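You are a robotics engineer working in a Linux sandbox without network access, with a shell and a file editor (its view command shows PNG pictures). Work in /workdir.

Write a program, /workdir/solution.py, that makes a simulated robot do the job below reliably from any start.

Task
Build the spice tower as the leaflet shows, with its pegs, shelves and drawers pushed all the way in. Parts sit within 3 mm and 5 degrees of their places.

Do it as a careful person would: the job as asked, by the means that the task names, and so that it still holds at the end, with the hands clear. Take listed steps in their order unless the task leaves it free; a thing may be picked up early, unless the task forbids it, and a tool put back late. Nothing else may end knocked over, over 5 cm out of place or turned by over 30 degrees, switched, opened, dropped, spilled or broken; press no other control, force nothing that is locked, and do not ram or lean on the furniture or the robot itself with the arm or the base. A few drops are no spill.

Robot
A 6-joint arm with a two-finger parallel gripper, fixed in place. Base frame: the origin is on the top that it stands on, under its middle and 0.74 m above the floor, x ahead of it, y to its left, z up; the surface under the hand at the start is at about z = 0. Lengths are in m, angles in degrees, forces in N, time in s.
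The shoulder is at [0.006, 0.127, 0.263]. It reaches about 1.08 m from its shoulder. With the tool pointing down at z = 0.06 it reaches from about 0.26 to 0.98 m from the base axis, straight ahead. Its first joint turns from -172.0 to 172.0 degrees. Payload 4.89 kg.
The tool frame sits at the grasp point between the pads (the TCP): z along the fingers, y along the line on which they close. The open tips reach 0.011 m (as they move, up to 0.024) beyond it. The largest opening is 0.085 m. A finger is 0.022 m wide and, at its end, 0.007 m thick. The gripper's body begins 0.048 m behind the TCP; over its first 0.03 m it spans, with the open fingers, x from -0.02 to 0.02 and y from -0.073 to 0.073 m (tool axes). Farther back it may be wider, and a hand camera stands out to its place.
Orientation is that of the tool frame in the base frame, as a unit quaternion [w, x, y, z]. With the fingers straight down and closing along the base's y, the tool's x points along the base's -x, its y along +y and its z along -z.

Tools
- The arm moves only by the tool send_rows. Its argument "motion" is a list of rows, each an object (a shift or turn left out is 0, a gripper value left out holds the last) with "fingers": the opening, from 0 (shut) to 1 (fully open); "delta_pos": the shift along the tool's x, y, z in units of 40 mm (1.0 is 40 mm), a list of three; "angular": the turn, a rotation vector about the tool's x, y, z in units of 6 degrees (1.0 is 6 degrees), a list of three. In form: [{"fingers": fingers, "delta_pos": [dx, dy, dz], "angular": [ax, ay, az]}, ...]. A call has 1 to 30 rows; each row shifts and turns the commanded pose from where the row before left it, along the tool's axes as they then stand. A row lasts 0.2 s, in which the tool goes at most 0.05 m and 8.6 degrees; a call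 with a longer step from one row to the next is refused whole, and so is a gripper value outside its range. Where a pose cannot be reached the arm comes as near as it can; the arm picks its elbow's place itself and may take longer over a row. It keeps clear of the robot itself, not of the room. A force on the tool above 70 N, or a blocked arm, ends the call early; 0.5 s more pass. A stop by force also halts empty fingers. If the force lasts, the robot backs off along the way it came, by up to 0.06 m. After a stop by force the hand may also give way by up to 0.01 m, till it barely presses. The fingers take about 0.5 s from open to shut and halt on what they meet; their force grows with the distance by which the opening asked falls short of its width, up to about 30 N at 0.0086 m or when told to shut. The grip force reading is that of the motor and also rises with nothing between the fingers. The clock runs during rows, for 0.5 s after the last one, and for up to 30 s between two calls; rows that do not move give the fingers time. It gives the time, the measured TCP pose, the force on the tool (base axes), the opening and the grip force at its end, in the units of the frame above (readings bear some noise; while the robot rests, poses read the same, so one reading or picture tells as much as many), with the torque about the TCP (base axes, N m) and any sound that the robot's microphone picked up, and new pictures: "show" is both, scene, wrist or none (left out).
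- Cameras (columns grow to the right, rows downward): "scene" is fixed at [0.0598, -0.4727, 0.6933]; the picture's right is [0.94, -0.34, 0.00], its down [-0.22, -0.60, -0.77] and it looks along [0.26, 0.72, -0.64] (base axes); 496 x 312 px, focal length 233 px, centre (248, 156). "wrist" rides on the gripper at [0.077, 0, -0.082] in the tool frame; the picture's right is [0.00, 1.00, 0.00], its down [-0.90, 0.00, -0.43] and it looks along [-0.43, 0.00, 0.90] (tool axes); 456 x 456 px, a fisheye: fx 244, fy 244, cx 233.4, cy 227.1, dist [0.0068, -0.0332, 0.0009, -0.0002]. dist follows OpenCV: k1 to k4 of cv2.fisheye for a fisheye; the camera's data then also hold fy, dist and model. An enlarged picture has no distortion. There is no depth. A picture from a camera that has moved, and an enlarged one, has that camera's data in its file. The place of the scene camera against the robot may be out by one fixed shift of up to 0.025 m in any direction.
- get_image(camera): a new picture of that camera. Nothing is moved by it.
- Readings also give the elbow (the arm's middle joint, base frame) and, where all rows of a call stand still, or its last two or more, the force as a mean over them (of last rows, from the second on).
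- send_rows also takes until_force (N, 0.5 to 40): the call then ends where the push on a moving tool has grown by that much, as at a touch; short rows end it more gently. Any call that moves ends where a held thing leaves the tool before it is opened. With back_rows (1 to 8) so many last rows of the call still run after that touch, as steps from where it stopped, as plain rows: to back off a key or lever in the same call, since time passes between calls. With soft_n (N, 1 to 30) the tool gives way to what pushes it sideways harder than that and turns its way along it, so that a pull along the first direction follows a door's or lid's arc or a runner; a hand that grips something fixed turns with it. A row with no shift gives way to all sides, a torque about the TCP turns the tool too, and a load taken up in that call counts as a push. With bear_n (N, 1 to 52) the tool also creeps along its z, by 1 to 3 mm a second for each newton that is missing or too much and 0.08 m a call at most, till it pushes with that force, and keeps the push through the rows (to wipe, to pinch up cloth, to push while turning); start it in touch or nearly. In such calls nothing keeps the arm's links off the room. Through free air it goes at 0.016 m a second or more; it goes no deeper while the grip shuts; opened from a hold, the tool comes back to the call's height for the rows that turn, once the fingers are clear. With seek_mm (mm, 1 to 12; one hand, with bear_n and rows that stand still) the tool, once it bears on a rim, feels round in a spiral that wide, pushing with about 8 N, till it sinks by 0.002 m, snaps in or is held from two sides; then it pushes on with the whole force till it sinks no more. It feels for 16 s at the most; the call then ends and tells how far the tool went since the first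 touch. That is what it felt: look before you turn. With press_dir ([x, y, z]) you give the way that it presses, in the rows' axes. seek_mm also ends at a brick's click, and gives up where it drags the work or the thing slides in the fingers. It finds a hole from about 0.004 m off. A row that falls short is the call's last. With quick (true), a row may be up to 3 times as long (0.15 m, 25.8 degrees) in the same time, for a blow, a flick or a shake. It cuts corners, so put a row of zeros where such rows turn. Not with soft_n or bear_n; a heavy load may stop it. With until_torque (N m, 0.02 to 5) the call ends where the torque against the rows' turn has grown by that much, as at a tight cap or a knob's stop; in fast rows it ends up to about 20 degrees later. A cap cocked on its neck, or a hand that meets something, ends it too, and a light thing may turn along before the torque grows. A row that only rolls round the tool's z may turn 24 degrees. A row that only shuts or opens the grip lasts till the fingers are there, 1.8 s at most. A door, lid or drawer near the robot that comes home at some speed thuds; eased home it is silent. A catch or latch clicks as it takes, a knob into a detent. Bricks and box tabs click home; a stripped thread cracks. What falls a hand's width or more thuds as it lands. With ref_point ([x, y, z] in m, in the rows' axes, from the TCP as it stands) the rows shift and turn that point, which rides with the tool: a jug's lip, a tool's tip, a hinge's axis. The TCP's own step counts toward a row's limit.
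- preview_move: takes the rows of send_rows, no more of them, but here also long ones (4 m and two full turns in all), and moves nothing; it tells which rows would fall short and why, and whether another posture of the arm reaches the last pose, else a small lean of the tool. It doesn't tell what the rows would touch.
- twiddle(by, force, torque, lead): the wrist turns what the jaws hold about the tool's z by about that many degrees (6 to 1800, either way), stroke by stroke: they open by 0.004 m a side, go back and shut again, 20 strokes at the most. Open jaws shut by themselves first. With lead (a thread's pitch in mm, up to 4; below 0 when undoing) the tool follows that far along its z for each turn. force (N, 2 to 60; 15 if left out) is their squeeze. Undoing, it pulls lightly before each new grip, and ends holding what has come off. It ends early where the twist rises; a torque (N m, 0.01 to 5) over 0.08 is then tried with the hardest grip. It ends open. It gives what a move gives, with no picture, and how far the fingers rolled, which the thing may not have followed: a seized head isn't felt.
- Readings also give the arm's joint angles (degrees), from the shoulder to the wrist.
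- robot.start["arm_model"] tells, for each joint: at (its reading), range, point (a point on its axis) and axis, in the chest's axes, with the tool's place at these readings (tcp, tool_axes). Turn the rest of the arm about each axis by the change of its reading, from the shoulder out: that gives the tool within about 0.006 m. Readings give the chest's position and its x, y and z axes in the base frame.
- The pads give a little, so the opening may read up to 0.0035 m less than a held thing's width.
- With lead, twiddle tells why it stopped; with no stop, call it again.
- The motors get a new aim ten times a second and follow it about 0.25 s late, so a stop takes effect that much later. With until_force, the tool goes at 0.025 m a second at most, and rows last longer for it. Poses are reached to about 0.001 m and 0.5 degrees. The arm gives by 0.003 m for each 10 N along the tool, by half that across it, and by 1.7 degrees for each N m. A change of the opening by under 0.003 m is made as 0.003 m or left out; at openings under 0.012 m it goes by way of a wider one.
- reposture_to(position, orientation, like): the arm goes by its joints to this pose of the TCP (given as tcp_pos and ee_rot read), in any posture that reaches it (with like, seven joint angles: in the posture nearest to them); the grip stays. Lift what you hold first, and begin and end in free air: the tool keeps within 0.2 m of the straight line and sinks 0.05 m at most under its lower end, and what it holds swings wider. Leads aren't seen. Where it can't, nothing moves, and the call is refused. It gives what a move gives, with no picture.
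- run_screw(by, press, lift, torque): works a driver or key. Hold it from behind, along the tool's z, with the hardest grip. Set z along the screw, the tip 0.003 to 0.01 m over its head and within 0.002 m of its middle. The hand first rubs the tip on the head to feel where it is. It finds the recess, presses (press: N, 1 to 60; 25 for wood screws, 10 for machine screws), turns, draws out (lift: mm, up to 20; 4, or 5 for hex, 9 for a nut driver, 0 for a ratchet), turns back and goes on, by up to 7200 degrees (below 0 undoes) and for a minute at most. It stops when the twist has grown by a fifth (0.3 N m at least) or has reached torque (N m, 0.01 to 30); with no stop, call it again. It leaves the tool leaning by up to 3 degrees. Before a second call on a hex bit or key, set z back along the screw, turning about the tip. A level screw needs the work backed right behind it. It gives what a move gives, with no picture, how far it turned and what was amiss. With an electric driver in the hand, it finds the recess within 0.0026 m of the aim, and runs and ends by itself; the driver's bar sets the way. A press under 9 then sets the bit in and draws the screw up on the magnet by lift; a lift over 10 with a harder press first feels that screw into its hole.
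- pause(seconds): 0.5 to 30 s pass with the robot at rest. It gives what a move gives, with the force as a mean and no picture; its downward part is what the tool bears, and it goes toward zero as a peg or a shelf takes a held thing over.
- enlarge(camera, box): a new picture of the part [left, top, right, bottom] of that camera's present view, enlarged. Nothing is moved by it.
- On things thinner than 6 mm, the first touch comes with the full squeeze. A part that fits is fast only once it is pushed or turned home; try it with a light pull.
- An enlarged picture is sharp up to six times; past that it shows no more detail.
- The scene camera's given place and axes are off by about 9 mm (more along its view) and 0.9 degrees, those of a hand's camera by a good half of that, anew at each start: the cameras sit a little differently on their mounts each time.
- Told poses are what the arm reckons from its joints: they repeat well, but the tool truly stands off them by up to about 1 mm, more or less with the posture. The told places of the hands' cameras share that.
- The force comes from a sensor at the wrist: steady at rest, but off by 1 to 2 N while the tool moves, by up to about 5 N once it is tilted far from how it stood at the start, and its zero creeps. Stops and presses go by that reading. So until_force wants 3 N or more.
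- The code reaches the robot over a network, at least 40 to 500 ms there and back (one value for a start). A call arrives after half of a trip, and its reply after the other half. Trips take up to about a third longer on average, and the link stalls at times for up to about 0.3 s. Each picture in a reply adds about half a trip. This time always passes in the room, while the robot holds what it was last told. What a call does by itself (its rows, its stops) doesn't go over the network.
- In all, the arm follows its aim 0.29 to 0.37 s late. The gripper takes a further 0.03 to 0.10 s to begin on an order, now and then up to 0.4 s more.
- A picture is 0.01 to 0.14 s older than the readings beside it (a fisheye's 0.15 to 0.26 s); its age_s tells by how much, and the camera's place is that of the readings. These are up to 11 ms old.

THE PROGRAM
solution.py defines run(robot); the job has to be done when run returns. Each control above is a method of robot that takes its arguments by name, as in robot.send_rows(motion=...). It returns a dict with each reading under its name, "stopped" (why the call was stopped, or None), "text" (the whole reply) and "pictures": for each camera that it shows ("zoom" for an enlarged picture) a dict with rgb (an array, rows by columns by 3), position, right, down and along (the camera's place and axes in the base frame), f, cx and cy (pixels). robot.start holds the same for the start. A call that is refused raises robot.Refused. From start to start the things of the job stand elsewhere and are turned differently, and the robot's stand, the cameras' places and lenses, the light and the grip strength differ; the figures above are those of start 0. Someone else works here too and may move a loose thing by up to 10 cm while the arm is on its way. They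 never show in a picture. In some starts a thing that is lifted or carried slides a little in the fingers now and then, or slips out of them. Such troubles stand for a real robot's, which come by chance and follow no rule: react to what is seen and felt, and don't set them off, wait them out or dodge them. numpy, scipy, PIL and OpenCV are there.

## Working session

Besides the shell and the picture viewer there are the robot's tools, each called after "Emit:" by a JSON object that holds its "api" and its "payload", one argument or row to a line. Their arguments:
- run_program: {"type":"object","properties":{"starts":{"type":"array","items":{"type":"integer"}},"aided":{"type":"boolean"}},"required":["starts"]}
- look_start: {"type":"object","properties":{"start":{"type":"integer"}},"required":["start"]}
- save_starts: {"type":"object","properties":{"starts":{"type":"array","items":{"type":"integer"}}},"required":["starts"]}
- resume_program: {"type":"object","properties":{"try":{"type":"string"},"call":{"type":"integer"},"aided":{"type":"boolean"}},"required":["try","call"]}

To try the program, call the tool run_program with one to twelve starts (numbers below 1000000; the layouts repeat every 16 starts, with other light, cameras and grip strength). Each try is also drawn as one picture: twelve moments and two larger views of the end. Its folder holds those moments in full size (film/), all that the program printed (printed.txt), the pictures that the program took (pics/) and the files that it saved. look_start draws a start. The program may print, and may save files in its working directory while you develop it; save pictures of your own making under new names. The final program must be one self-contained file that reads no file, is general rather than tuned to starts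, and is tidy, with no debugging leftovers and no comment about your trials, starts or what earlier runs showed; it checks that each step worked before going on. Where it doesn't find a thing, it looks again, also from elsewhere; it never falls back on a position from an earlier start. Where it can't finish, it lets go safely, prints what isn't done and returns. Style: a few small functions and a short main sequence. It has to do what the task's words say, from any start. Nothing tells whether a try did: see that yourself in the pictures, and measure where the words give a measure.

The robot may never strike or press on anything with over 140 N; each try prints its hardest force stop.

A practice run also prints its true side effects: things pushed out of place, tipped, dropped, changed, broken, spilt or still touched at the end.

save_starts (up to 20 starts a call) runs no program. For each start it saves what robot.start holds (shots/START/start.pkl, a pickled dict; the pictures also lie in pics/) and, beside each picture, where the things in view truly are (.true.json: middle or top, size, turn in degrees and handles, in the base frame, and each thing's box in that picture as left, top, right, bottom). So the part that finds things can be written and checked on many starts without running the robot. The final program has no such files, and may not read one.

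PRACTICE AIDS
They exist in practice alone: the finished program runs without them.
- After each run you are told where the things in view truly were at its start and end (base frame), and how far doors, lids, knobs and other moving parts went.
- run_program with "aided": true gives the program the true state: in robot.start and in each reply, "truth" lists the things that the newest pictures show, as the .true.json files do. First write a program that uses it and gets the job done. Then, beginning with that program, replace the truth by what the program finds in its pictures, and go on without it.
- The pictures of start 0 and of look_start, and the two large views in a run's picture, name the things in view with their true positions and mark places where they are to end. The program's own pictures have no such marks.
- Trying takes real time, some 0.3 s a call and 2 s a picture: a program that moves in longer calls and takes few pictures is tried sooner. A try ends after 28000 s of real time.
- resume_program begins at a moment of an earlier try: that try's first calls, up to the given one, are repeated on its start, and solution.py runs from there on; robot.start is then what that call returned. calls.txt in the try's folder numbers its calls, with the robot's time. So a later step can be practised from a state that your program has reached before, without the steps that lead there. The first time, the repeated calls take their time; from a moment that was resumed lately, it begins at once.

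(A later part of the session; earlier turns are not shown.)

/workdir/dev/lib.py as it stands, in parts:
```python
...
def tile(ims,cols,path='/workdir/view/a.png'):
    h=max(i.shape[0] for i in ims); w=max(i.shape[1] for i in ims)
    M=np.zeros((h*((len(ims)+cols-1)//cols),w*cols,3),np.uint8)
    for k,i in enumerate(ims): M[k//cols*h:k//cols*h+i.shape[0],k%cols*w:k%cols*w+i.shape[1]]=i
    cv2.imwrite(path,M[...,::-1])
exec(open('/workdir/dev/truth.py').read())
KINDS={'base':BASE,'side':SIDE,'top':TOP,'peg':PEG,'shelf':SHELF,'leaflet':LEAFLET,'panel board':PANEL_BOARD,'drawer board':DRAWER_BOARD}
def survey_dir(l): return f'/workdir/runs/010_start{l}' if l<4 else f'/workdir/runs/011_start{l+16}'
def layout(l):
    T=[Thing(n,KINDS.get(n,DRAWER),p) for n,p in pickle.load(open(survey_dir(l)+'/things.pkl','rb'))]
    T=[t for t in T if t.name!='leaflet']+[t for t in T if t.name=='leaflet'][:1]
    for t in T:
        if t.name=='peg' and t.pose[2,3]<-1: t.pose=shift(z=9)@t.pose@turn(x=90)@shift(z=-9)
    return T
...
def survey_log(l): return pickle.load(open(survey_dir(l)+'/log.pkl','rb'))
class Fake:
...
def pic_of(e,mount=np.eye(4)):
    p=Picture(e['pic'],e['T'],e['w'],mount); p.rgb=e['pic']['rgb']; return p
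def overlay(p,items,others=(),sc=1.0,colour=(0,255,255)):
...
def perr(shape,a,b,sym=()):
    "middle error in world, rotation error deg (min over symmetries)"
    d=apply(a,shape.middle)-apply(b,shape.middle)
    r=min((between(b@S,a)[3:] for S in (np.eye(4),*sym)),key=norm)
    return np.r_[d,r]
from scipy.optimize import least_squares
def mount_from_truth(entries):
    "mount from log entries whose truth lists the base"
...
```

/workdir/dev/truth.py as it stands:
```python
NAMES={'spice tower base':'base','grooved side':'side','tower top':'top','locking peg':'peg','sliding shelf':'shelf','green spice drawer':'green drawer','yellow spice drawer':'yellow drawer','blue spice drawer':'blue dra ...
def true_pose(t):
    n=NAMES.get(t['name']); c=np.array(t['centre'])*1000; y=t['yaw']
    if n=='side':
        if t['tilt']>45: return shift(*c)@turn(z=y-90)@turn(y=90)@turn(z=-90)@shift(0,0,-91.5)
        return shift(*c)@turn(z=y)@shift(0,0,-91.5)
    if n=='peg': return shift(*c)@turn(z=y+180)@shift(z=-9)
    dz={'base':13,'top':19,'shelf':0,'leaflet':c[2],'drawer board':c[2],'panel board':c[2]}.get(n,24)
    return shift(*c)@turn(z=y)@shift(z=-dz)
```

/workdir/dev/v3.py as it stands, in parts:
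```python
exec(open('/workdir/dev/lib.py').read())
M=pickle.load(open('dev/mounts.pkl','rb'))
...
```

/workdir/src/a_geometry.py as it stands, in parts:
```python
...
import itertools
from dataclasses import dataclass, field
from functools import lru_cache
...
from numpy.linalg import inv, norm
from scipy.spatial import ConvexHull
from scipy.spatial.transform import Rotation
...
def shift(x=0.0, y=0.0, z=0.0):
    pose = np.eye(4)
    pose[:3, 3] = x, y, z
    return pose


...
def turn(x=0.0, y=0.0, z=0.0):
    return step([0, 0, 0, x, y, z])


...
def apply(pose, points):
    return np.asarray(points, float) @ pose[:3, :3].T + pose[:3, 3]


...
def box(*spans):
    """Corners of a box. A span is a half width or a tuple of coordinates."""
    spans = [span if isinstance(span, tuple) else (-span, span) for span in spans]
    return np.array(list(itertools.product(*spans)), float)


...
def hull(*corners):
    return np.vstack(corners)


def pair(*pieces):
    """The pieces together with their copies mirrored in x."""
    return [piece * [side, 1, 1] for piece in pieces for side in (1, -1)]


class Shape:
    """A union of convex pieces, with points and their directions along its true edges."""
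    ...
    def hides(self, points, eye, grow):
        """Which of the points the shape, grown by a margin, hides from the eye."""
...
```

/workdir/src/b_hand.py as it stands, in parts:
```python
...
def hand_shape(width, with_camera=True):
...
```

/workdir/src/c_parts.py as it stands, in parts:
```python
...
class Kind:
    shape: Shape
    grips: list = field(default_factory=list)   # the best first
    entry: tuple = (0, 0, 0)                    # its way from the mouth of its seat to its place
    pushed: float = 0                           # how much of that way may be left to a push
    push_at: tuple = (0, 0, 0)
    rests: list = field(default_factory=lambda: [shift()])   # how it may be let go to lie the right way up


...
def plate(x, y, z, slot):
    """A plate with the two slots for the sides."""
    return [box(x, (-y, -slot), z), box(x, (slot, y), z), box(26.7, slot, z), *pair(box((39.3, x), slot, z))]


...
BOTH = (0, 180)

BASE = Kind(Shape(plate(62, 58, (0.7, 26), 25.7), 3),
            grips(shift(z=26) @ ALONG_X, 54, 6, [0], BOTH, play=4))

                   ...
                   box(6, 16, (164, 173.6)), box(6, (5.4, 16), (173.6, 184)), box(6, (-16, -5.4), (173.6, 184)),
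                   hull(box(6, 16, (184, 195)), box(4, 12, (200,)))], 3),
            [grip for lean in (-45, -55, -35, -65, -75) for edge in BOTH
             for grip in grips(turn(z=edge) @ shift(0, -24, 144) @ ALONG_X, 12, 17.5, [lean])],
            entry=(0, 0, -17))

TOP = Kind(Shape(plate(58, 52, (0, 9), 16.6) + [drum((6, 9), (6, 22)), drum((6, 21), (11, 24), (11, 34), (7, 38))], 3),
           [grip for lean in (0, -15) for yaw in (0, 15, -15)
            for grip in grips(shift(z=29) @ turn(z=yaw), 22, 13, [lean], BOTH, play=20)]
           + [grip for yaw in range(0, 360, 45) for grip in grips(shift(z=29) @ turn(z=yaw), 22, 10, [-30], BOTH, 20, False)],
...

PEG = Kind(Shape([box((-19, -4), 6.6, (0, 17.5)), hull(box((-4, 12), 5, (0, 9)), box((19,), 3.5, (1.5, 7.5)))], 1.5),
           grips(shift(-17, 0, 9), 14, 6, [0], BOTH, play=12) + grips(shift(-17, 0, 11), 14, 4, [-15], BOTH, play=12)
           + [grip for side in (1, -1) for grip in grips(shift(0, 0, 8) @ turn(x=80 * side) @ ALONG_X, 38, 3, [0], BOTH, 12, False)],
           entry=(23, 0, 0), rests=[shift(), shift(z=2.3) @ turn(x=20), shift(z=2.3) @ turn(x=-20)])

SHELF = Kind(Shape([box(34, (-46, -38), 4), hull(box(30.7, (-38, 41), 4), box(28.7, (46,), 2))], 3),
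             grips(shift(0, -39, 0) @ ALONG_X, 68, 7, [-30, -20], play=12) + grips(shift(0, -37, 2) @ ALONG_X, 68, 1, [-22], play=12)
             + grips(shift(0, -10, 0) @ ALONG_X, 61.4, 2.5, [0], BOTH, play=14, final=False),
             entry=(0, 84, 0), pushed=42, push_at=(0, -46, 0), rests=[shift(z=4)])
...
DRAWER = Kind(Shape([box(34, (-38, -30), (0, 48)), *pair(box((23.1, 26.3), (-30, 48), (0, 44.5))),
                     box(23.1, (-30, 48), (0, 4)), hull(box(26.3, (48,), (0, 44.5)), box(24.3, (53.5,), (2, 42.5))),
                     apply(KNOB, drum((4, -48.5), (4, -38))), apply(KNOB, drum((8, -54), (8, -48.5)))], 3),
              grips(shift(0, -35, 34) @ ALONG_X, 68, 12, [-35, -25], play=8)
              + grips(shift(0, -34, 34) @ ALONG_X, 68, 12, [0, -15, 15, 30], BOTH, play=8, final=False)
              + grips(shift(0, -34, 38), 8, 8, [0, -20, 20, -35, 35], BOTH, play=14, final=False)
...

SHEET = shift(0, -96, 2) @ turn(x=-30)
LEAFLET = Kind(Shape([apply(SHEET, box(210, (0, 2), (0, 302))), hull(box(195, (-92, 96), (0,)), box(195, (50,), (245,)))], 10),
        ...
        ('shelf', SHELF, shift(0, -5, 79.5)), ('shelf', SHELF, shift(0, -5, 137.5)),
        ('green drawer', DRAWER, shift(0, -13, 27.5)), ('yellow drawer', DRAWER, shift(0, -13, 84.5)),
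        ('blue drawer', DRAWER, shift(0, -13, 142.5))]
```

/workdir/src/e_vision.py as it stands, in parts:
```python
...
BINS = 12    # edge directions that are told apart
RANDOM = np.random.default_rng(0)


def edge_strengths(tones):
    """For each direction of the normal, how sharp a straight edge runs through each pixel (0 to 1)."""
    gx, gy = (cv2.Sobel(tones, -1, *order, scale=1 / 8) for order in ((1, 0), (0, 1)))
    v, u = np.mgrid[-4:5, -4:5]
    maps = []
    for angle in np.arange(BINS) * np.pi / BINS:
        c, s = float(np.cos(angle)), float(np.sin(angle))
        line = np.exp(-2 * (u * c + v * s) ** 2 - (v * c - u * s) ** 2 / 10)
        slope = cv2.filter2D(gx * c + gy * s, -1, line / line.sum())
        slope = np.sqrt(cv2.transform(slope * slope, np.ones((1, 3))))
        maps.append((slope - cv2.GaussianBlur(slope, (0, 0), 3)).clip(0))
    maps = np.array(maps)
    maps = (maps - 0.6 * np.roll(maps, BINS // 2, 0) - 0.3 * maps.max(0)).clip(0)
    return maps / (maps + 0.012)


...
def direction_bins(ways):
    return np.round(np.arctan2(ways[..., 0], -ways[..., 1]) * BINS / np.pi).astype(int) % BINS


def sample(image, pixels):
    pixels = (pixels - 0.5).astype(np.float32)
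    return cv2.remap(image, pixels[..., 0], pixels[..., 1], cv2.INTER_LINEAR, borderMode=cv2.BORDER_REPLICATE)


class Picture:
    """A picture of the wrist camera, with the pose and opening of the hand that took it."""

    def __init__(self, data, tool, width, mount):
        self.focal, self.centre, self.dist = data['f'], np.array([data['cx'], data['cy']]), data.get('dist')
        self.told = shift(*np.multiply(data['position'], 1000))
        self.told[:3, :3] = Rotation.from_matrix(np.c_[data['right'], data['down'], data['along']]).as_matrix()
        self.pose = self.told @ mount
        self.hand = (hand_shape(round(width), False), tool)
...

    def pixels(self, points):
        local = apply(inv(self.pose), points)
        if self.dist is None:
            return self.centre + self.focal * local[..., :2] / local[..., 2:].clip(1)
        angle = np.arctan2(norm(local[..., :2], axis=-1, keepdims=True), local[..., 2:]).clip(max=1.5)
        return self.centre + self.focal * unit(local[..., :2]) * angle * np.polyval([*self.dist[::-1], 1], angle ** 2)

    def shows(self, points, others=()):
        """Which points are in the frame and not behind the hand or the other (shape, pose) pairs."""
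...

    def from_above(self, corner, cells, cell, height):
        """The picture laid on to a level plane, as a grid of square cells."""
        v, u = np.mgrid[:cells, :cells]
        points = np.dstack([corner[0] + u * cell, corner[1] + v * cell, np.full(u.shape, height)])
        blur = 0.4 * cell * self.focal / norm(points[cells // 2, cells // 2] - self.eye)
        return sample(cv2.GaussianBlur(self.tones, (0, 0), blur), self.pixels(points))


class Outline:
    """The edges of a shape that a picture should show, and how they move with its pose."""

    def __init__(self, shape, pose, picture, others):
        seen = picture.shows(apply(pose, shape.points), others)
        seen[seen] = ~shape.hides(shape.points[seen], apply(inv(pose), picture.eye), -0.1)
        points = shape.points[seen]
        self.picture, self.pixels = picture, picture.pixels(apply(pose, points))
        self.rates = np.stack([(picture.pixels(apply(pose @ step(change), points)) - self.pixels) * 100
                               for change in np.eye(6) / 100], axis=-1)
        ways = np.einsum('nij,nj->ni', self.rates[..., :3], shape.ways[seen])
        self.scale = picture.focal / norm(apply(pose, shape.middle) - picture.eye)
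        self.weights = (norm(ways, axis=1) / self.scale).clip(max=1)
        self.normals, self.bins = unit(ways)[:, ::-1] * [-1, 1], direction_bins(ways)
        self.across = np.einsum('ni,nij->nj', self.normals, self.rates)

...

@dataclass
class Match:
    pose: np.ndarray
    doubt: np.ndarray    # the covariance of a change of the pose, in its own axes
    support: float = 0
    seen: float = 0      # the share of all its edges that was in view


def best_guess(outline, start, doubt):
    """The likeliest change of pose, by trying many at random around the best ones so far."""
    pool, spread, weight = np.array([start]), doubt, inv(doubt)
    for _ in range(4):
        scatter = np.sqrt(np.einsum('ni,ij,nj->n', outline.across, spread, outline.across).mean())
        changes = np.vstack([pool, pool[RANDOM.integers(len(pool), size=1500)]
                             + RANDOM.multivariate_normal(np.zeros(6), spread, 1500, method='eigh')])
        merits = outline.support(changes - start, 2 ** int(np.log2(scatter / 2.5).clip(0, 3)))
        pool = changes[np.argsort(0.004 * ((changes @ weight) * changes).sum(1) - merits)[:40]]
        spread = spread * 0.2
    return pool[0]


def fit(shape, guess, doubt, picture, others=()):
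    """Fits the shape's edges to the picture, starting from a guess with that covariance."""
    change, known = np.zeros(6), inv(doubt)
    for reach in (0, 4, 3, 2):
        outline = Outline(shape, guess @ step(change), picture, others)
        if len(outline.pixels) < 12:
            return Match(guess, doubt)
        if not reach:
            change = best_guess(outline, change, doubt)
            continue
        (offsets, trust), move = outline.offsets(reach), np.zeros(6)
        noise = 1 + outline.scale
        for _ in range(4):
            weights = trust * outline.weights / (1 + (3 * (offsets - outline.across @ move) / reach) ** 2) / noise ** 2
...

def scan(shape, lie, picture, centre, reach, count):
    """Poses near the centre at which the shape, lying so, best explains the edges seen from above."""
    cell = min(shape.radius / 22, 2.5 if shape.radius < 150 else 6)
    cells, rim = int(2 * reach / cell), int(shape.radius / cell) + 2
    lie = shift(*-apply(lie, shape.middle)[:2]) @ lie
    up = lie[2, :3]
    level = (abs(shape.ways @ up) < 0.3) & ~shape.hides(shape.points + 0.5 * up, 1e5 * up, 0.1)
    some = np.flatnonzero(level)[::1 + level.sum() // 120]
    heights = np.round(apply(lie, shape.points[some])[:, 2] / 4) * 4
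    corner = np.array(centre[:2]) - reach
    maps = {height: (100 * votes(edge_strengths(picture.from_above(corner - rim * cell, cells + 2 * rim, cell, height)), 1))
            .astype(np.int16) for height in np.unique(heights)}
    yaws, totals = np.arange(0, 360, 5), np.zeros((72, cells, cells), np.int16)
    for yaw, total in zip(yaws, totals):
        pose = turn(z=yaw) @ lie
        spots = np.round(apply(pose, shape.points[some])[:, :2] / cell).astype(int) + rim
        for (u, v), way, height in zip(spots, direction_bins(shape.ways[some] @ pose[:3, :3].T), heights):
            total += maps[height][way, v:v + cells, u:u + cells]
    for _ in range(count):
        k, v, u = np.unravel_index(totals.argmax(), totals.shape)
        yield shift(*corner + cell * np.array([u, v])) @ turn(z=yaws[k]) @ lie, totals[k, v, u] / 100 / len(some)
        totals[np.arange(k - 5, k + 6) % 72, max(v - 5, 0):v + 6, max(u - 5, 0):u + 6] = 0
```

```bash
cd /workdir; python3 - <<'E'
p='/workdir/src/c_parts.py'; s=open(p).read()
s=s.replace("""    shape: Shape
    grips: list = field(default_factory=list)   # the best first
""","""    shape: Shape
    paint: dict                                 # points on and around it, by their tint
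    lies: tuple = ((0, 0, 0),)                  # the turns by which it may be found lying
    grips: list = field(default_factory=list)   # the best first
""")
s=s.replace("""BASE = Kind(Shape(plate(62, 58, (0.7, 26), 25.7), 3),
            grips(""","""ON_ANY_SIDE = ((90, 0, 0), (-90, 0, 0), (0, 90, 0), (0, -90, 0))

BASE = Kind(Shape(plate(62, 58, (0.7, 26), 25.7), 3),
            {'brown': box((-51, -15, 15, 51), (-46, -15, 15, 46), (26,)), 'dark': box(33, (-17, 0, 17), (26,))},
            grips=grips(""")
s=s.replace("""box(4, 12, (200,)))], 3),
""","""box(4, 12, (200,)))], 3),
            {'brown': hull(box((-2,), 43, (10, 35, 70, 95, 130, 155)), box(6, 25, (25, 82, 140)))}, ON_ANY_SIDE,
""")
s=s.replace("""(7, 38))], 3),
           [grip""","""(7, 38))], 3),
           {'brown': box((-48, -20, 20, 48), (-42, -25, 25, 42), (0, 9))}, ((0, 0, 0),),
           [grip""")
s=s.replace("""(1.5, 7.5)))], 1.5),
""","""(1.5, 7.5)))], 1.5),
           {'black': hull(box((-15, -8), 3, (17.5,)), box((0, 5, 10), 2, (9,)), box((-15, -8), 6.6, (4, 13)), box((0, 5, 10), 5, (4.5,)))},
           ((0, 0, 0), *ON_ANY_SIDE[:2]),
""")
s=s.replace("""box(28.7, (46,), 2))], 3),
""","""box(28.7, (46,), 2))], 3),
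             {'pale': box((-22, 0, 22), (-28, 0, 20, 38), 4), 'brown': box((-27, -9, 9, 27), (-42,), 4)}, ((0, 0, 0),),
""")
s=s.replace("""(8, -48.5)))], 3),
""","""(8, -48.5)))], 3),
              {}, ((0, 0, 0), *ON_ANY_SIDE[2:]),
""")
a=s.index("SHEET = shift"); b=s.index("PLAN = ")
s=s[:a]+'''FRONT = hull(box((-28, -14, 0, 14, 28), (-34,), (48,)), box((-26, -16, 16, 26), (-38,), (8, 20)), box(34, (-34,), (8, 24, 40)))
DRAWERS = {colour: replace(DRAWER, paint={colour: FRONT}) for colour in ('green', 'yellow', 'blue')}

SHEET = shift(0, -96, 2) @ turn(x=-30)
LEAFLET = Kind(Shape([apply(SHEET, box(210, (0, 2), (0, 302))), hull(box(195, (-92, 96), (0,)), box(195, (50,), (245,)))], 10),
               {'white': apply(SHEET, hull(box(203, (0,), (8, 100, 200, 294)), box((-120, -40, 40, 120), (0,), (6, 296)))),
                'pale': hull(box((-200, -100, 0, 100, 200), (-112,), (0,)), box(228, (-90,), (0,)),
                             apply(SHEET, box(225, (0,), (100, 200))))},
               grips=grips(SHEET @ shift(0, 1, 290), 2, 15, [0, -20, 20], BOTH, play=34))

SLAB = box(125, 122.5, (0, 8))
RIM = np.array([(k * x, k * y) for k in (1, -1) for along in range(-100, 101, 25) for x, y in ((along, 115), (117, along))])
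BOARD = Kind(Shape([SLAB], 8), {'white': np.c_[RIM, np.full(len(RIM), 8)], 'pale': np.c_[RIM * 1.2, np.full(len(RIM), 8)]})
LOADED_BOARD = replace(BOARD, shape=Shape([box(140, 140, (0, 100))], 30))
PANEL_BOARD = replace(BOARD, shape=Shape([SLAB] + [box(x, (y - 15, y + 15), (8, 24)) for x in ((-72, -54), (34, 52)) for y in (40, 92)], 8))
DRAWER_BOARD = replace(BOARD, shape=Shape([SLAB, *pair(box((35, 75), (56, 104), (8, 20)))], 8))

'''+s[b:]
s=s.replace("""        ('green drawer', DRAWER, shift(0, -13, 27.5)), ('yellow drawer', DRAWER, shift(0, -13, 84.5)),
        ('blue drawer', DRAWER, shift(0, -13, 142.5))]""","""        *[(f'{colour} drawer', DRAWERS[colour], shift(0, -13, z)) for colour, z in zip(DRAWERS, (27.5, 84.5, 142.5))]]""")
open(p,'w').write(s)
p='/workdir/src/a_geometry.py'; s=open(p).read()
s=s.replace("import dataclass, field","import dataclass, field, replace").replace("from scipy.spatial import ConvexHull","from scipy.optimize import least_squares\nfrom scipy.spatial import ConvexHull")
open(p,'w').write(s)

p='/workdir/src/e_vision.py'; s=open(p).read()
s=s.replace("RANDOM = np.random.default_rng(0)\n",'''RANDOM = np.random.default_rng(0)
TINTS = {    # middles and half widths of lightness, red less green and green less blue, as logs against white
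    'white': ((0, 0, 0.01), (0.6, 0.06, 0.07)), 'pale': ((-0.3, 0.1, 0.165), (0.7, 0.07, 0.08)),
    'brown': ((-0.7, 0.24, 0.2), (0.8, 0.08, 0.14)), 'black': ((-1.3, 0.1, 0.03), (0.75, 0.14, 0.11)),
    'dark': ((-1.7, 0.15, 0.08), (0.8, 0.3, 0.3)), 'blue': ((-0.4, -0.18, -0.15), (0.9, 0.13, 0.13)),
    'green': ((-0.4, -0.18, 0.19), (0.9, 0.13, 0.13)), 'yellow': ((-0.3, 0.06, 0.42), (1, 0.11, 0.18))}
PAINT_WEIGHT = 0.25


def hues(tones):
    return tones @ np.array([[1 / 3, 1, 0], [1 / 3, -1, 1], [1 / 3, 0, -1]], np.float32)


def tinted(tones, tint):
    """How well the tones go with the tint, from -1 to 1."""
    middle, widths = np.float32(TINTS[tint])
    return (3.5 - 3 * norm((hues(tones) - middle) / widths, axis=-1)).clip(-1, 1)
''')
a=s.index("class Picture:"); b=s.index("    def pixels(self")
s=s[:a]+'''@dataclass
class Camera:
    mount: np.ndarray    # where it truly sits, against its told pose
    white: np.ndarray    # the tones that white things have in its pictures


class Picture:
    """A picture of the wrist camera, with the pose and opening of the hand that took it."""

    def __init__(self, data, camera, tool, width):
        self.focal, self.centre, self.dist = data['f'], np.array([data['cx'], data['cy']]), data.get('dist')
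        self.camera, self.told = camera, shift(*np.multiply(data['position'], 1000))
        self.told[:3, :3] = Rotation.from_matrix(np.c_[data['right'], data['down'], data['along']]).as_matrix()
        self.hand = (hand_shape(round(width), False), tool)
        self.tones = cv2.GaussianBlur(np.log(data['rgb'].astype(np.float32) + 30), (0, 0), 0.7)
        self.cache = {}

    @property
    def pose(self):
        return self.told @ self.camera.mount

    @property
    def eye(self):
        return self.pose[:3, 3]

    def votes(self, slack):
        if slack not in self.cache:
            self.cache[slack] = votes(self.votes(0), slack) if slack else edge_strengths(self.tones)
        return self.cache[slack]

    def colours(self, points):
        return sample(self.tones, self.pixels(points)[None])[0] - self.camera.white

'''+s[b:]
a=s.index("    def from_above(self"); b=s.index("class Outline")
s=s[:a]+'''    def shows_of(self, shape, pose, points, others=()):
        """Which of these points of a shape, given in its own axes, can be seen."""
        seen = self.shows(apply(pose, points), others)
        seen[seen] = ~shape.hides(points[seen], apply(inv(pose), self.eye), -0.1)
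        return seen


'''+s[b:]
s=s.replace("""        seen = picture.shows(apply(pose, shape.points), others)
        seen[seen] = ~shape.hides(shape.points[seen], apply(inv(pose), picture.eye), -0.1)
""","""        seen = picture.shows_of(shape, pose, shape.points, others)
""")
a=s.index("def scan(")
s=s[:a]+'''def paint_support(kind, pose, picture, others=()):
    """How well the colours go with the thing at this pose, from -1 to 1."""
    total = 0
    for tint, points in kind.paint.items():
        seen = picture.shows_of(kind.shape, pose, points, others)
        if seen.any():
            total += tinted(picture.colours(apply(pose, points[seen])), tint).sum() / (seen.sum() + 0.5)
    return total / len(kind.paint)


def overhead(pictures, corner, cells, cell, height, tints):
    """Edge votes and tints on a level grid, as a mean over the pictures that show each cell."""
    v, u = np.mgrid[:cells, :cells]
    points = np.dstack([corner[0] + u * cell, corner[1] + v * cell, np.full(u.shape, height)])
    total, count, coarse = 0, 0, points[2::5, 2::5]
    for picture in pictures:
        shown = cv2.resize(np.float32(picture.shows(coarse.reshape(-1, 3)).reshape(coarse.shape[:2])), u.shape)
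        blur = 0.4 * cell * picture.focal / norm(points[cells // 2, cells // 2] - picture.eye)
        tones = sample(cv2.GaussianBlur(picture.tones, (0, 0), blur), picture.pixels(points)) - picture.camera.white
        total += shown * np.vstack([votes(edge_strengths(tones), 1), [tinted(tones, tint) for tint in tints]])
        count += shown
    return total / count.clip(1)


def scan(kind, lie, pictures, centre, reach, count):
    """Scores and poses near the centre at which a thing, lying so, best explains what is seen from above."""
    shape, up = kind.shape, lie[2, :3]
    cell = min(shape.radius / 20, 2.5 if shape.radius < 150 else 6)
    cells, rim, corner = int(2 * reach / cell), int(1.15 * shape.radius / cell) + 2, np.array(centre[:2]) - reach

    def uppermost(points):
        return ~shape.hides(points + 0.5 * up, 1e5 * up, 0.1)

    edges = np.flatnonzero((abs(shape.ways @ up) < 0.3) & uppermost(shape.points))
    edges = edges[::1 + len(edges) // 120]
    paints = [points[uppermost(points)] for points in kind.paint.values()]
    points = apply(lie, np.vstack([shape.points[edges], *paints]))
    layers = np.repeat(BINS + np.arange(len(paints)), [len(paint) for paint in paints])
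    worth = 1e4 / np.r_[np.full(BINS, len(edges)), [len(paint) * len(paints) / PAINT_WEIGHT for paint in paints]]
    heights = np.round((points[:, 2] - points[:, 2].max()) / (3 * cell)) * 3 * cell + points[:, 2].max()
    maps = {z: np.int16(overhead(pictures, corner - rim * cell, cells + 2 * rim, cell, z, kind.paint) * worth[:, None, None])
            for z in np.unique(heights)}
    totals = np.zeros((72, cells, cells), np.int16)
    for k, total in enumerate(totals):
        spots = np.round(apply(turn(z=5 * k), points)[:, :2] / cell).astype(int) + rim
        bins = direction_bins(shape.ways[edges] @ (turn(z=5 * k) @ lie)[:3, :3].T)
        for (u, v), layer, z in zip(spots, np.r_[bins, layers], heights):
            total += maps[z][layer, v:v + cells, u:u + cells]
    for _ in range(count):
        k, v, u = np.unravel_index(totals.argmax(), totals.shape)
        yield totals[k, v, u] / 1e4, shift(*corner + cell * np.array([u, v])) @ turn(z=5 * k) @ lie
        totals[np.arange(k - 5, k + 6) % 72, max(v - 6, 0):v + 7, max(u - 6, 0):u + 7] = 0


def lying(shape, turns, height):
    """The pose of a shape that is turned so and rests at that height, its middle over the origin."""
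    pose = turn(*turns)
    return shift(*-apply(pose, shape.middle)[:2], height - apply(pose, shape.corners)[:, 2].min()) @ pose
'''
open(p,'w').write(s)
p='/workdir/dev/lib.py'; s=open(p).read()
s=s.replace("""    p=Picture(e['pic'],e['T'],e['w'],mount); p.rgb""","""    p=Picture(e['pic'],mount if isinstance(mount,Camera) else Camera(mount,np.float32([5.4,5.35,5.28])),e['T'],e['w']); p.rgb""")
s=s.replace("'panel board':PANEL_BOARD,","'panel board':PANEL_BOARD,**{c+' drawer':k for c,k in DRAWERS.items()},")
s+='''
def white_of(P):
    t=np.vstack([p.tones[::4,::4].reshape(-1,3) for p in P]); wh=t[abs(t[:,0]-t[:,2]-.1)<.15]; return np.median(wh[wh[:,1]>np.percentile(wh[:,1],80)],0)
'''
open(p,'w').write(s)
E
cat > dev/v5.py <<'E'
exec(open('/workdir/dev/lib.py').read())
for l in range(16):
    L=survey_log(l); T=layout(l); g={t.name:t for t in T}; cam=Camera(np.eye(4),0)
    P=[pic_of(e,cam) for e in L[:3]]; cam.white=white_of(P); out=[]; t0=time.time()
    for name,kind in (('base',BASE),('board',BOARD),('leaflet',LEAFLET)):
        shape=kind.shape
        c=list(scan(kind,lying(shape,(0,0,0),0),P,(450,-100),400 if 0 else 800,10 if name=='board' else 4))
        tr=[g[n].pose for n in (('panel board','drawer board') if 'board' in name else (name,))]
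        def mark(q):
            d=[norm((apply(q,shape.middle)-apply(x,shape.middle))[:2]) for x in tr]; return '*+'[np.argmin(d)] if min(d)<30 else ''
        out.append(name[:5]+' '+' '.join(f"{s:.2f}{mark(q)}" for s,q in c))
    print(l,*out,perr(shape,c[0][1],tr[0]).round()[[0,1,5]],round(time.time()-t0),sep=' | ')
E
python3 dev/v5.py
```

```text
0 | base 0.54* 0.54* 0.20 0.19 | board 0.46* 0.45* 0.45* 0.44+ 0.44* 0.43+ 0.43+ 0.42+ 0.35 0.33 | leafl 0.50* 0.40 0.39 0.39 | [0. 2. 1.] | 4
1 | base 0.48* 0.46* 0.38 0.37 | board 0.53+ 0.53+ 0.47+ 0.47+ 0.44* 0.43* 0.40* 0.39* 0.34 0.33 | leafl 0.31 0.30 0.29 0.29 | [395. 371. 170.] | 4
2 | base 0.57* 0.57* 0.22* 0.22 | board 0.50* 0.48* 0.40+ 0.39+ 0.39* 0.39+ 0.38+ 0.38* 0.37 0.36 | leafl 0.44 0.40 0.40 0.39 | [-155. -398.    6.] | 4
3 | base 0.61* 0.58* 0.35 0.34 | board 0.52+ 0.51+ 0.50+ 0.50+ 0.48* 0.46* 0.41* 0.38* 0.35 0.34 | leafl 0.47 0.45* 0.45 0.43 | [-119. -413.   -5.] | 3
4 | base 0.52* 0.51* 0.43 0.42 | board 0.45+ 0.45+ 0.43+ 0.41* 0.41* 0.41* 0.41+ 0.41* 0.38 0.38 | leafl 0.41 0.39 0.37 0.37 | [-100. -417.   -8.] | 3
5 | base 0.50* 0.49* 0.36 0.36 | board 0.43* 0.43* 0.42+ 0.42* 0.42+ 0.41+ 0.41* 0.41+ 0.36 0.35 | leafl 0.39* 0.36 0.35 0.34 | [ 8. -6.  3.] | 3
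6 | base 0.58* 0.57* 0.28 0.26 | board 0.52+ 0.51+ 0.50+ 0.50+ 0.46* 0.44* 0.44* 0.44* 0.37 0.33 | leafl 0.40 0.39 0.38* 0.37 | [ -92. -406.   -7.] | 4
7 | base 0.54* 0.52* 0.30 0.29 | board 0.49* 0.49* 0.43* 0.42* 0.37 0.34 0.33+ 0.33+ 0.32+ 0.31+ | leafl 0.37* 0.35 0.34 0.34 | [ 8. 10. -2.] | 4
8 | base 0.49* 0.49* 0.27 0.25 | board 0.61* 0.58* 0.47* 0.44* 0.44+ 0.43+ 0.42+ 0.42+ 0.36 0.36 | leafl 0.51 0.47 0.47 0.45 | [495.  69.  96.] | 3
9 | base 0.39* 0.37* 0.21 0.21 | board 0.52* 0.51+ 0.51* 0.50+ 0.49* 0.44+ 0.44* 0.44+ 0.37 0.36 | leafl 0.45 0.45 0.40 0.39 | [267. 750. -84.] | 4
10 | base 0.61* 0.61* 0.32 0.30 | board 0.63+ 0.61+ 0.59+ 0.58+ 0.56* 0.55* 0.47* 0.46* 0.42 0.42 | leafl 0.46 0.43 0.42 0.41 | [362. 893.  76.] | 4
11 | base 0.58* 0.57* 0.34 0.33 | board 0.50+ 0.49+ 0.47+ 0.46+ 0.38* 0.38* 0.36* 0.36* 0.33 0.32 | leafl 0.47 0.45 0.44 0.41 | [485.  29.  88.] | 4
12 | base 0.33* 0.33* 0.19 0.19 | board 0.49+ 0.48+ 0.47+ 0.46+ 0.40* 0.40* 0.39* 0.39* 0.35 0.34 | leafl 0.46 0.45 0.44 0.44 | [483.  35.  95.] | 4
13 | base 0.60* 0.60* 0.35 0.35 | board 0.46* 0.44* 0.44+ 0.43+ 0.43+ 0.42+ 0.38* 0.38* 0.35 0.34 | leafl 0.42* 0.37 0.34 0.33 | [-3. -4.  0.] | 3
14 | base 0.58* 0.58* 0.33 0.32 | board 0.57* 0.55* 0.48* 0.47* 0.46+ 0.45+ 0.44+ 0.44+ 0.33 0.32 | leafl 0.42 0.40 0.38 0.37 | [ -90. -406.    6.] | 3
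15 | base 0.40* 0.40* 0.35 0.34 | board 0.55* 0.54* 0.54* 0.53* 0.34 0.33 0.33 0.32 0.30+ 0.29 | leafl 0.39 0.37 0.36 0.36 | [ -78. -408.    0.] | 3
```

```bash
cd /workdir; python3 - <<'E'
p='/workdir/src/e_vision.py'; s=open(p).read()
a=s.index("    layers = np.repeat"); b=s.index("def lying")
s=s[:a]+'''    sizes = np.array([len(edges), *map(len, paints)])
    groups = np.repeat(np.arange(len(sizes)), sizes)
    heights = np.round((points[:, 2] - points[:, 2].max()) / (3 * cell)) * 3 * cell + points[:, 2].max()
    maps = {z: np.int16(200 * overhead(pictures, corner - rim * cell, cells + 2 * rim, cell, z, kind.paint))
            for z in np.unique(heights)}
    scores = np.zeros((72, cells, cells), np.float32)
    for k in range(72):
        spots = np.round(apply(turn(z=5 * k), points)[:, :2] / cell).astype(int) + rim
        layers = np.r_[direction_bins(shape.ways[edges] @ (turn(z=5 * k) @ lie)[:3, :3].T), BINS - 1 + groups[len(edges):]]
        sums = np.zeros((len(sizes), cells, cells), np.int16)
        for (u, v), group, layer, z in zip(spots, groups, layers, heights):
            sums[group] += maps[z][layer, v:v + cells, u:u + cells]
        means = sums / np.float32(200 * sizes.clip(1)[:, None, None])
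        scores[k] = means[0] + PAINT_WEIGHT * means[1:].min(0)
    for _ in range(count):
        k, v, u = np.unravel_index(scores.argmax(), scores.shape)
        yield scores[k, v, u], shift(*corner + cell * np.array([u, v])) @ turn(z=5 * k) @ lie
        scores[np.arange(k - 5, k + 6) % 72, max(v - 6, 0):v + 7, max(u - 6, 0):u + 7] = -1


'''+s[b:]
s=s.replace("PAINT_WEIGHT = 0.25","PAINT_WEIGHT = 0.4")
a=s.index("    total = 0\n    for tint"); b=s.index("def overhead")
s=s[:a]+'''    means = []
    for tint, points in kind.paint.items():
        seen = picture.shows_of(kind.shape, pose, points, others)
        means.append(tinted(picture.colours(apply(pose, points)), tint)[seen].sum() / (seen.sum() + 0.5))
    return min(means)


'''+s[b:]
open(p,'w').write(s)
E
python3 dev/v5.py
```

```text
0 | base 0.60* 0.60* 0.21 0.21 | board 0.43+ 0.43+ 0.43+ 0.41+ 0.37* 0.36* 0.36* 0.36* 0.33 0.31 | leafl 0.61* 0.41 0.40 0.36 | [0. 2. 1.] | 3
1 | base 0.54* 0.52* 0.39 0.38 | board 0.46+ 0.46+ 0.41+ 0.41+ 0.36* 0.36* 0.34* 0.34 0.33* 0.32 | leafl 0.25* 0.24 0.21 0.20 | [-19.  11.   0.] | 3
2 | base 0.64* 0.64* 0.29* 0.25* | board 0.45* 0.38+ 0.38* 0.37+ 0.36+ 0.35+ 0.27* 0.27* 0.24 0.22 | leafl 0.32* 0.31 0.29 0.27 | [1. 4. 1.] | 3
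3 | base 0.68* 0.66* 0.32 0.31 | board 0.53+ 0.52+ 0.51+ 0.51+ 0.47* 0.43* 0.31* 0.31 0.31 0.30 | leafl 0.51* 0.34 0.31 0.27 | [ 1. -5.  0.] | 3
4 | base 0.61* 0.60* 0.31 0.30 | board 0.42+ 0.41+ 0.40+ 0.39+ 0.38 0.37 0.37 0.35 0.34* 0.33* | leafl 0.31 0.31 0.31 0.30 | [686.  75. -98.] | 3
5 | base 0.60* 0.59* 0.46 0.44 | board 0.34+ 0.33+ 0.33* 0.33+ 0.32+ 0.32* 0.31* 0.30* 0.28 0.27 | leafl 0.42* 0.29 0.28 0.28 | [ 8. -6.  3.] | 3
6 | base 0.67* 0.67* 0.31 0.30 | board 0.47+ 0.45+ 0.45+ 0.44+ 0.38* 0.38* 0.36* 0.36* 0.27 0.27 | leafl 0.44* 0.31 0.30 0.27 | [10.  8. -2.] | 3
7 | base 0.66* 0.64* 0.33 0.32 | board 0.37* 0.37* 0.34* 0.33* 0.30 0.29 0.28 0.27 0.25 0.25+ | leafl 0.43* 0.31 0.30 0.28 | [ 8. 10. -2.] | 4
8 | base 0.55* 0.54* 0.12 0.12 | board 0.68* 0.65* 0.47+ 0.45* 0.45+ 0.43* 0.42+ 0.39+ 0.34 0.30 | leafl 0.41 0.40* 0.37 0.34 | [495.  69.  96.] | 3
9 | base 0.41* 0.39* 0.13 0.11 | board 0.49* 0.45* 0.45+ 0.45* 0.43+ 0.38* 0.36+ 0.36+ 0.30 0.30 | leafl 0.37* 0.37 0.35 0.32 | [3. 6. 1.] | 3
10 | base 0.75* 0.75* 0.38 0.36 | board 0.64+ 0.61+ 0.56+ 0.56+ 0.52* 0.52* 0.46* 0.45* 0.43 0.42 | leafl 0.35* 0.30 0.28 0.27 | [-10.  -7.   1.] | 3
11 | base 0.64* 0.63* 0.35 0.34 | board 0.46+ 0.44+ 0.44+ 0.43+ 0.34* 0.34* 0.32* 0.30* 0.29 0.29 | leafl 0.37* 0.36 0.35 0.32 | [-1. -1. -2.] | 3
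12 | base 0.29* 0.28* 0.16 0.15 | board 0.44+ 0.43+ 0.43+ 0.43+ 0.31* 0.31* 0.28* 0.28* 0.27 0.26 | leafl 0.34 0.32 0.32 0.31* | [477.  53.  95.] | 3
13 | base 0.70* 0.69* 0.36 0.36 | board 0.42+ 0.42+ 0.42+ 0.40+ 0.40* 0.36* 0.34* 0.31* 0.28 0.27 | leafl 0.48* 0.32 0.32 0.32 | [-3. -4.  0.] | 3
14 | base 0.63* 0.63* 0.25 0.23 | board 0.55* 0.52* 0.43+ 0.43+ 0.42* 0.42+ 0.42+ 0.42* 0.30 0.28 | leafl 0.40* 0.31 0.31 0.29 | [6. 2. 1.] | 4
15 | base 0.43* 0.42* 0.23 0.22 | board 0.61* 0.58* 0.53* 0.52* 0.28+ 0.27 0.27 0.26+ 0.26+ 0.26 | leafl 0.27* 0.23 0.23 0.21 | [-12.   0.   0.] | 4
```

```bash
cd /workdir; cat > dev/v6.py <<'E'
exec(open('/workdir/dev/lib.py').read())
ims=[]
for l in (4,12,15,7):
    L=survey_log(l); T=layout(l); g={t.name:t for t in T}; cam=Camera(np.eye(4),0)
    P=[pic_of(e,cam) for e in L[:3]]; cam.white=white_of(P); print(cam.white)
    for p in P:
        t=p.tones-cam.white
        im=(np.dstack([tinted(t,'brown'),tinted(t,'pale'),tinted(t,'white')])*90+90).astype(np.uint8)
        for n,k in (('leaflet',LEAFLET),('panel board',BOARD),('drawer board',BOARD)):
            for tint,pts in k.paint.items():
                for q in p.pixels(apply(g[n].pose,pts)): cv2.circle(im,tuple(q.astype(int)),2,(255,255,255) if tint=='white' else (255,255,0),-1)
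        ims.append(cv2.resize(im[:340],None,fx=.8,fy=.8,interpolation=cv2.INTER_AREA))
tile(ims,3)
E
python3 dev/v6.py
```

```text
[5.45 5.39 5.32]
[5.42 5.33 5.26]
[5.42 5.39 5.33]
[5.3  5.23 5.15]
```

View /workdir/view/a.png

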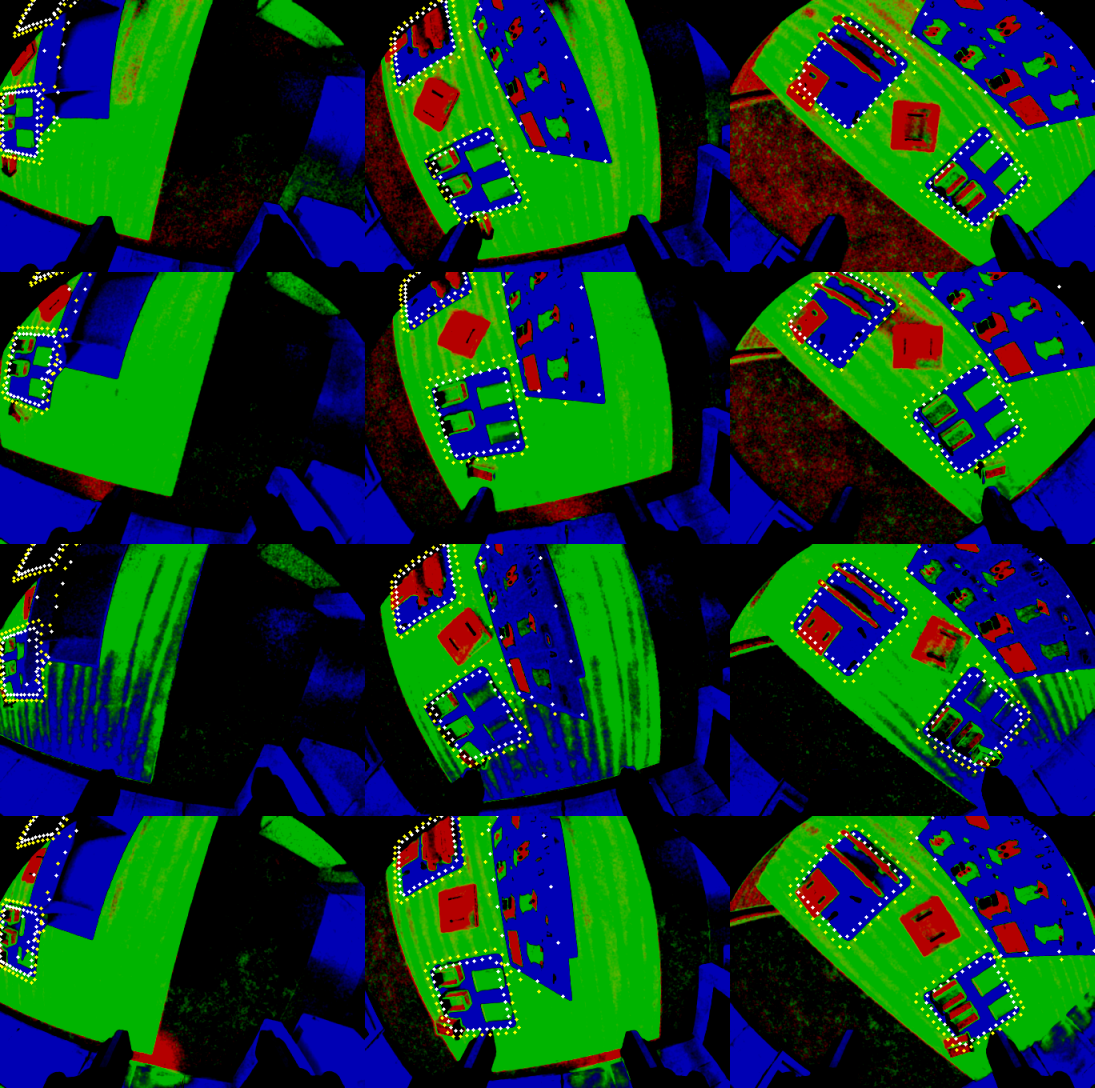

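```bash
cd /workdir; cat > dev/v6.py <<'E'
exec(open('/workdir/dev/lib.py').read())
tile([cv2.resize(Fake(l).start['pictures']['scene']['rgb'],None,fx=.7,fy=.7,interpolation=cv2.INTER_AREA) for l in range(16)],4)
E
python3 dev/v6.py
```

```text
(no output)
```

View /workdir/view/a.png

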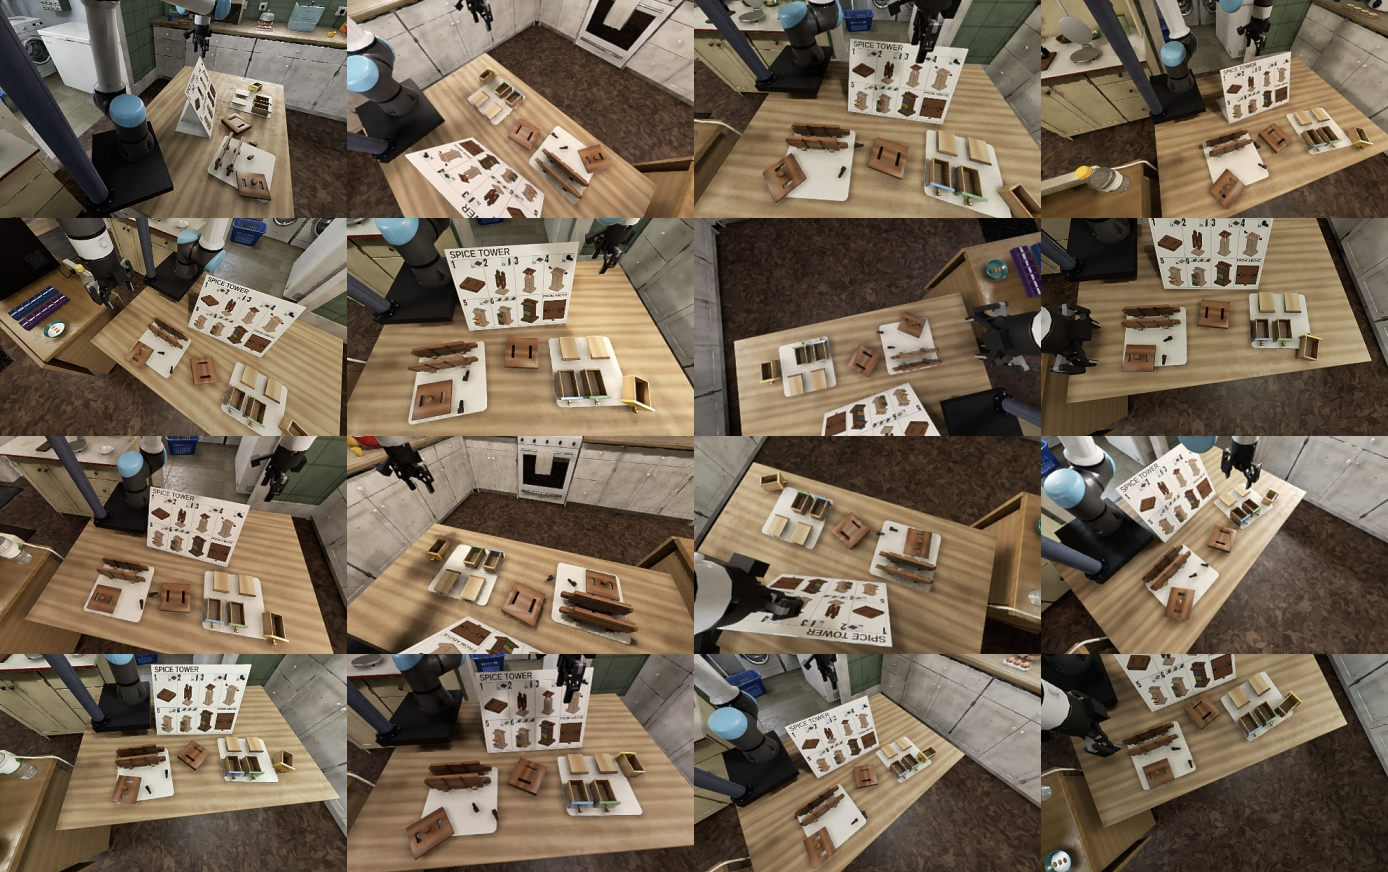

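```bash
cd /workdir; cat > dev/v6.py <<'E'
exec(open('/workdir/dev/lib.py').read())
ims=[]
def scene(l):
    s=Fake(l).start; return pic_of(dict(pic=s['pictures']['scene'],T=shift(z=3000),w=85))
p=scene(5); g={t.name:t for t in layout(5)}
v,u=np.mgrid[:320,:440]; w=apply(g['leaflet'].pose@SHEET,np.dstack([u-220.,0*u,310.-v]))
im=sample(p.rgb,p.pixels(w))
for k in range(-200,201,50):
    for j in range(0,301,50): cv2.circle(im,(k+220,310-j),2,(255,0,0),-1)
ims.append(im)
for l,z in ((0,100),(4,100)):
    p=scene(l); v,u=np.mgrid[:320,:440]; im=sample(p.rgb,p.pixels(np.dstack([(u-220.)*2,(160.-v)*2,0*u+z]))); im=(255*(im/255)**.5).astype(np.uint8)
    for k in range(-400,401,100):
        for j in range(-300,301,100): cv2.circle(im,(k//2+220,160-j//2),2+(k==0==j),(255,0,0),-1)
    ims.append(im)
tile(ims,3)
E
python3 dev/v6.py
```

```text
(no output)
```

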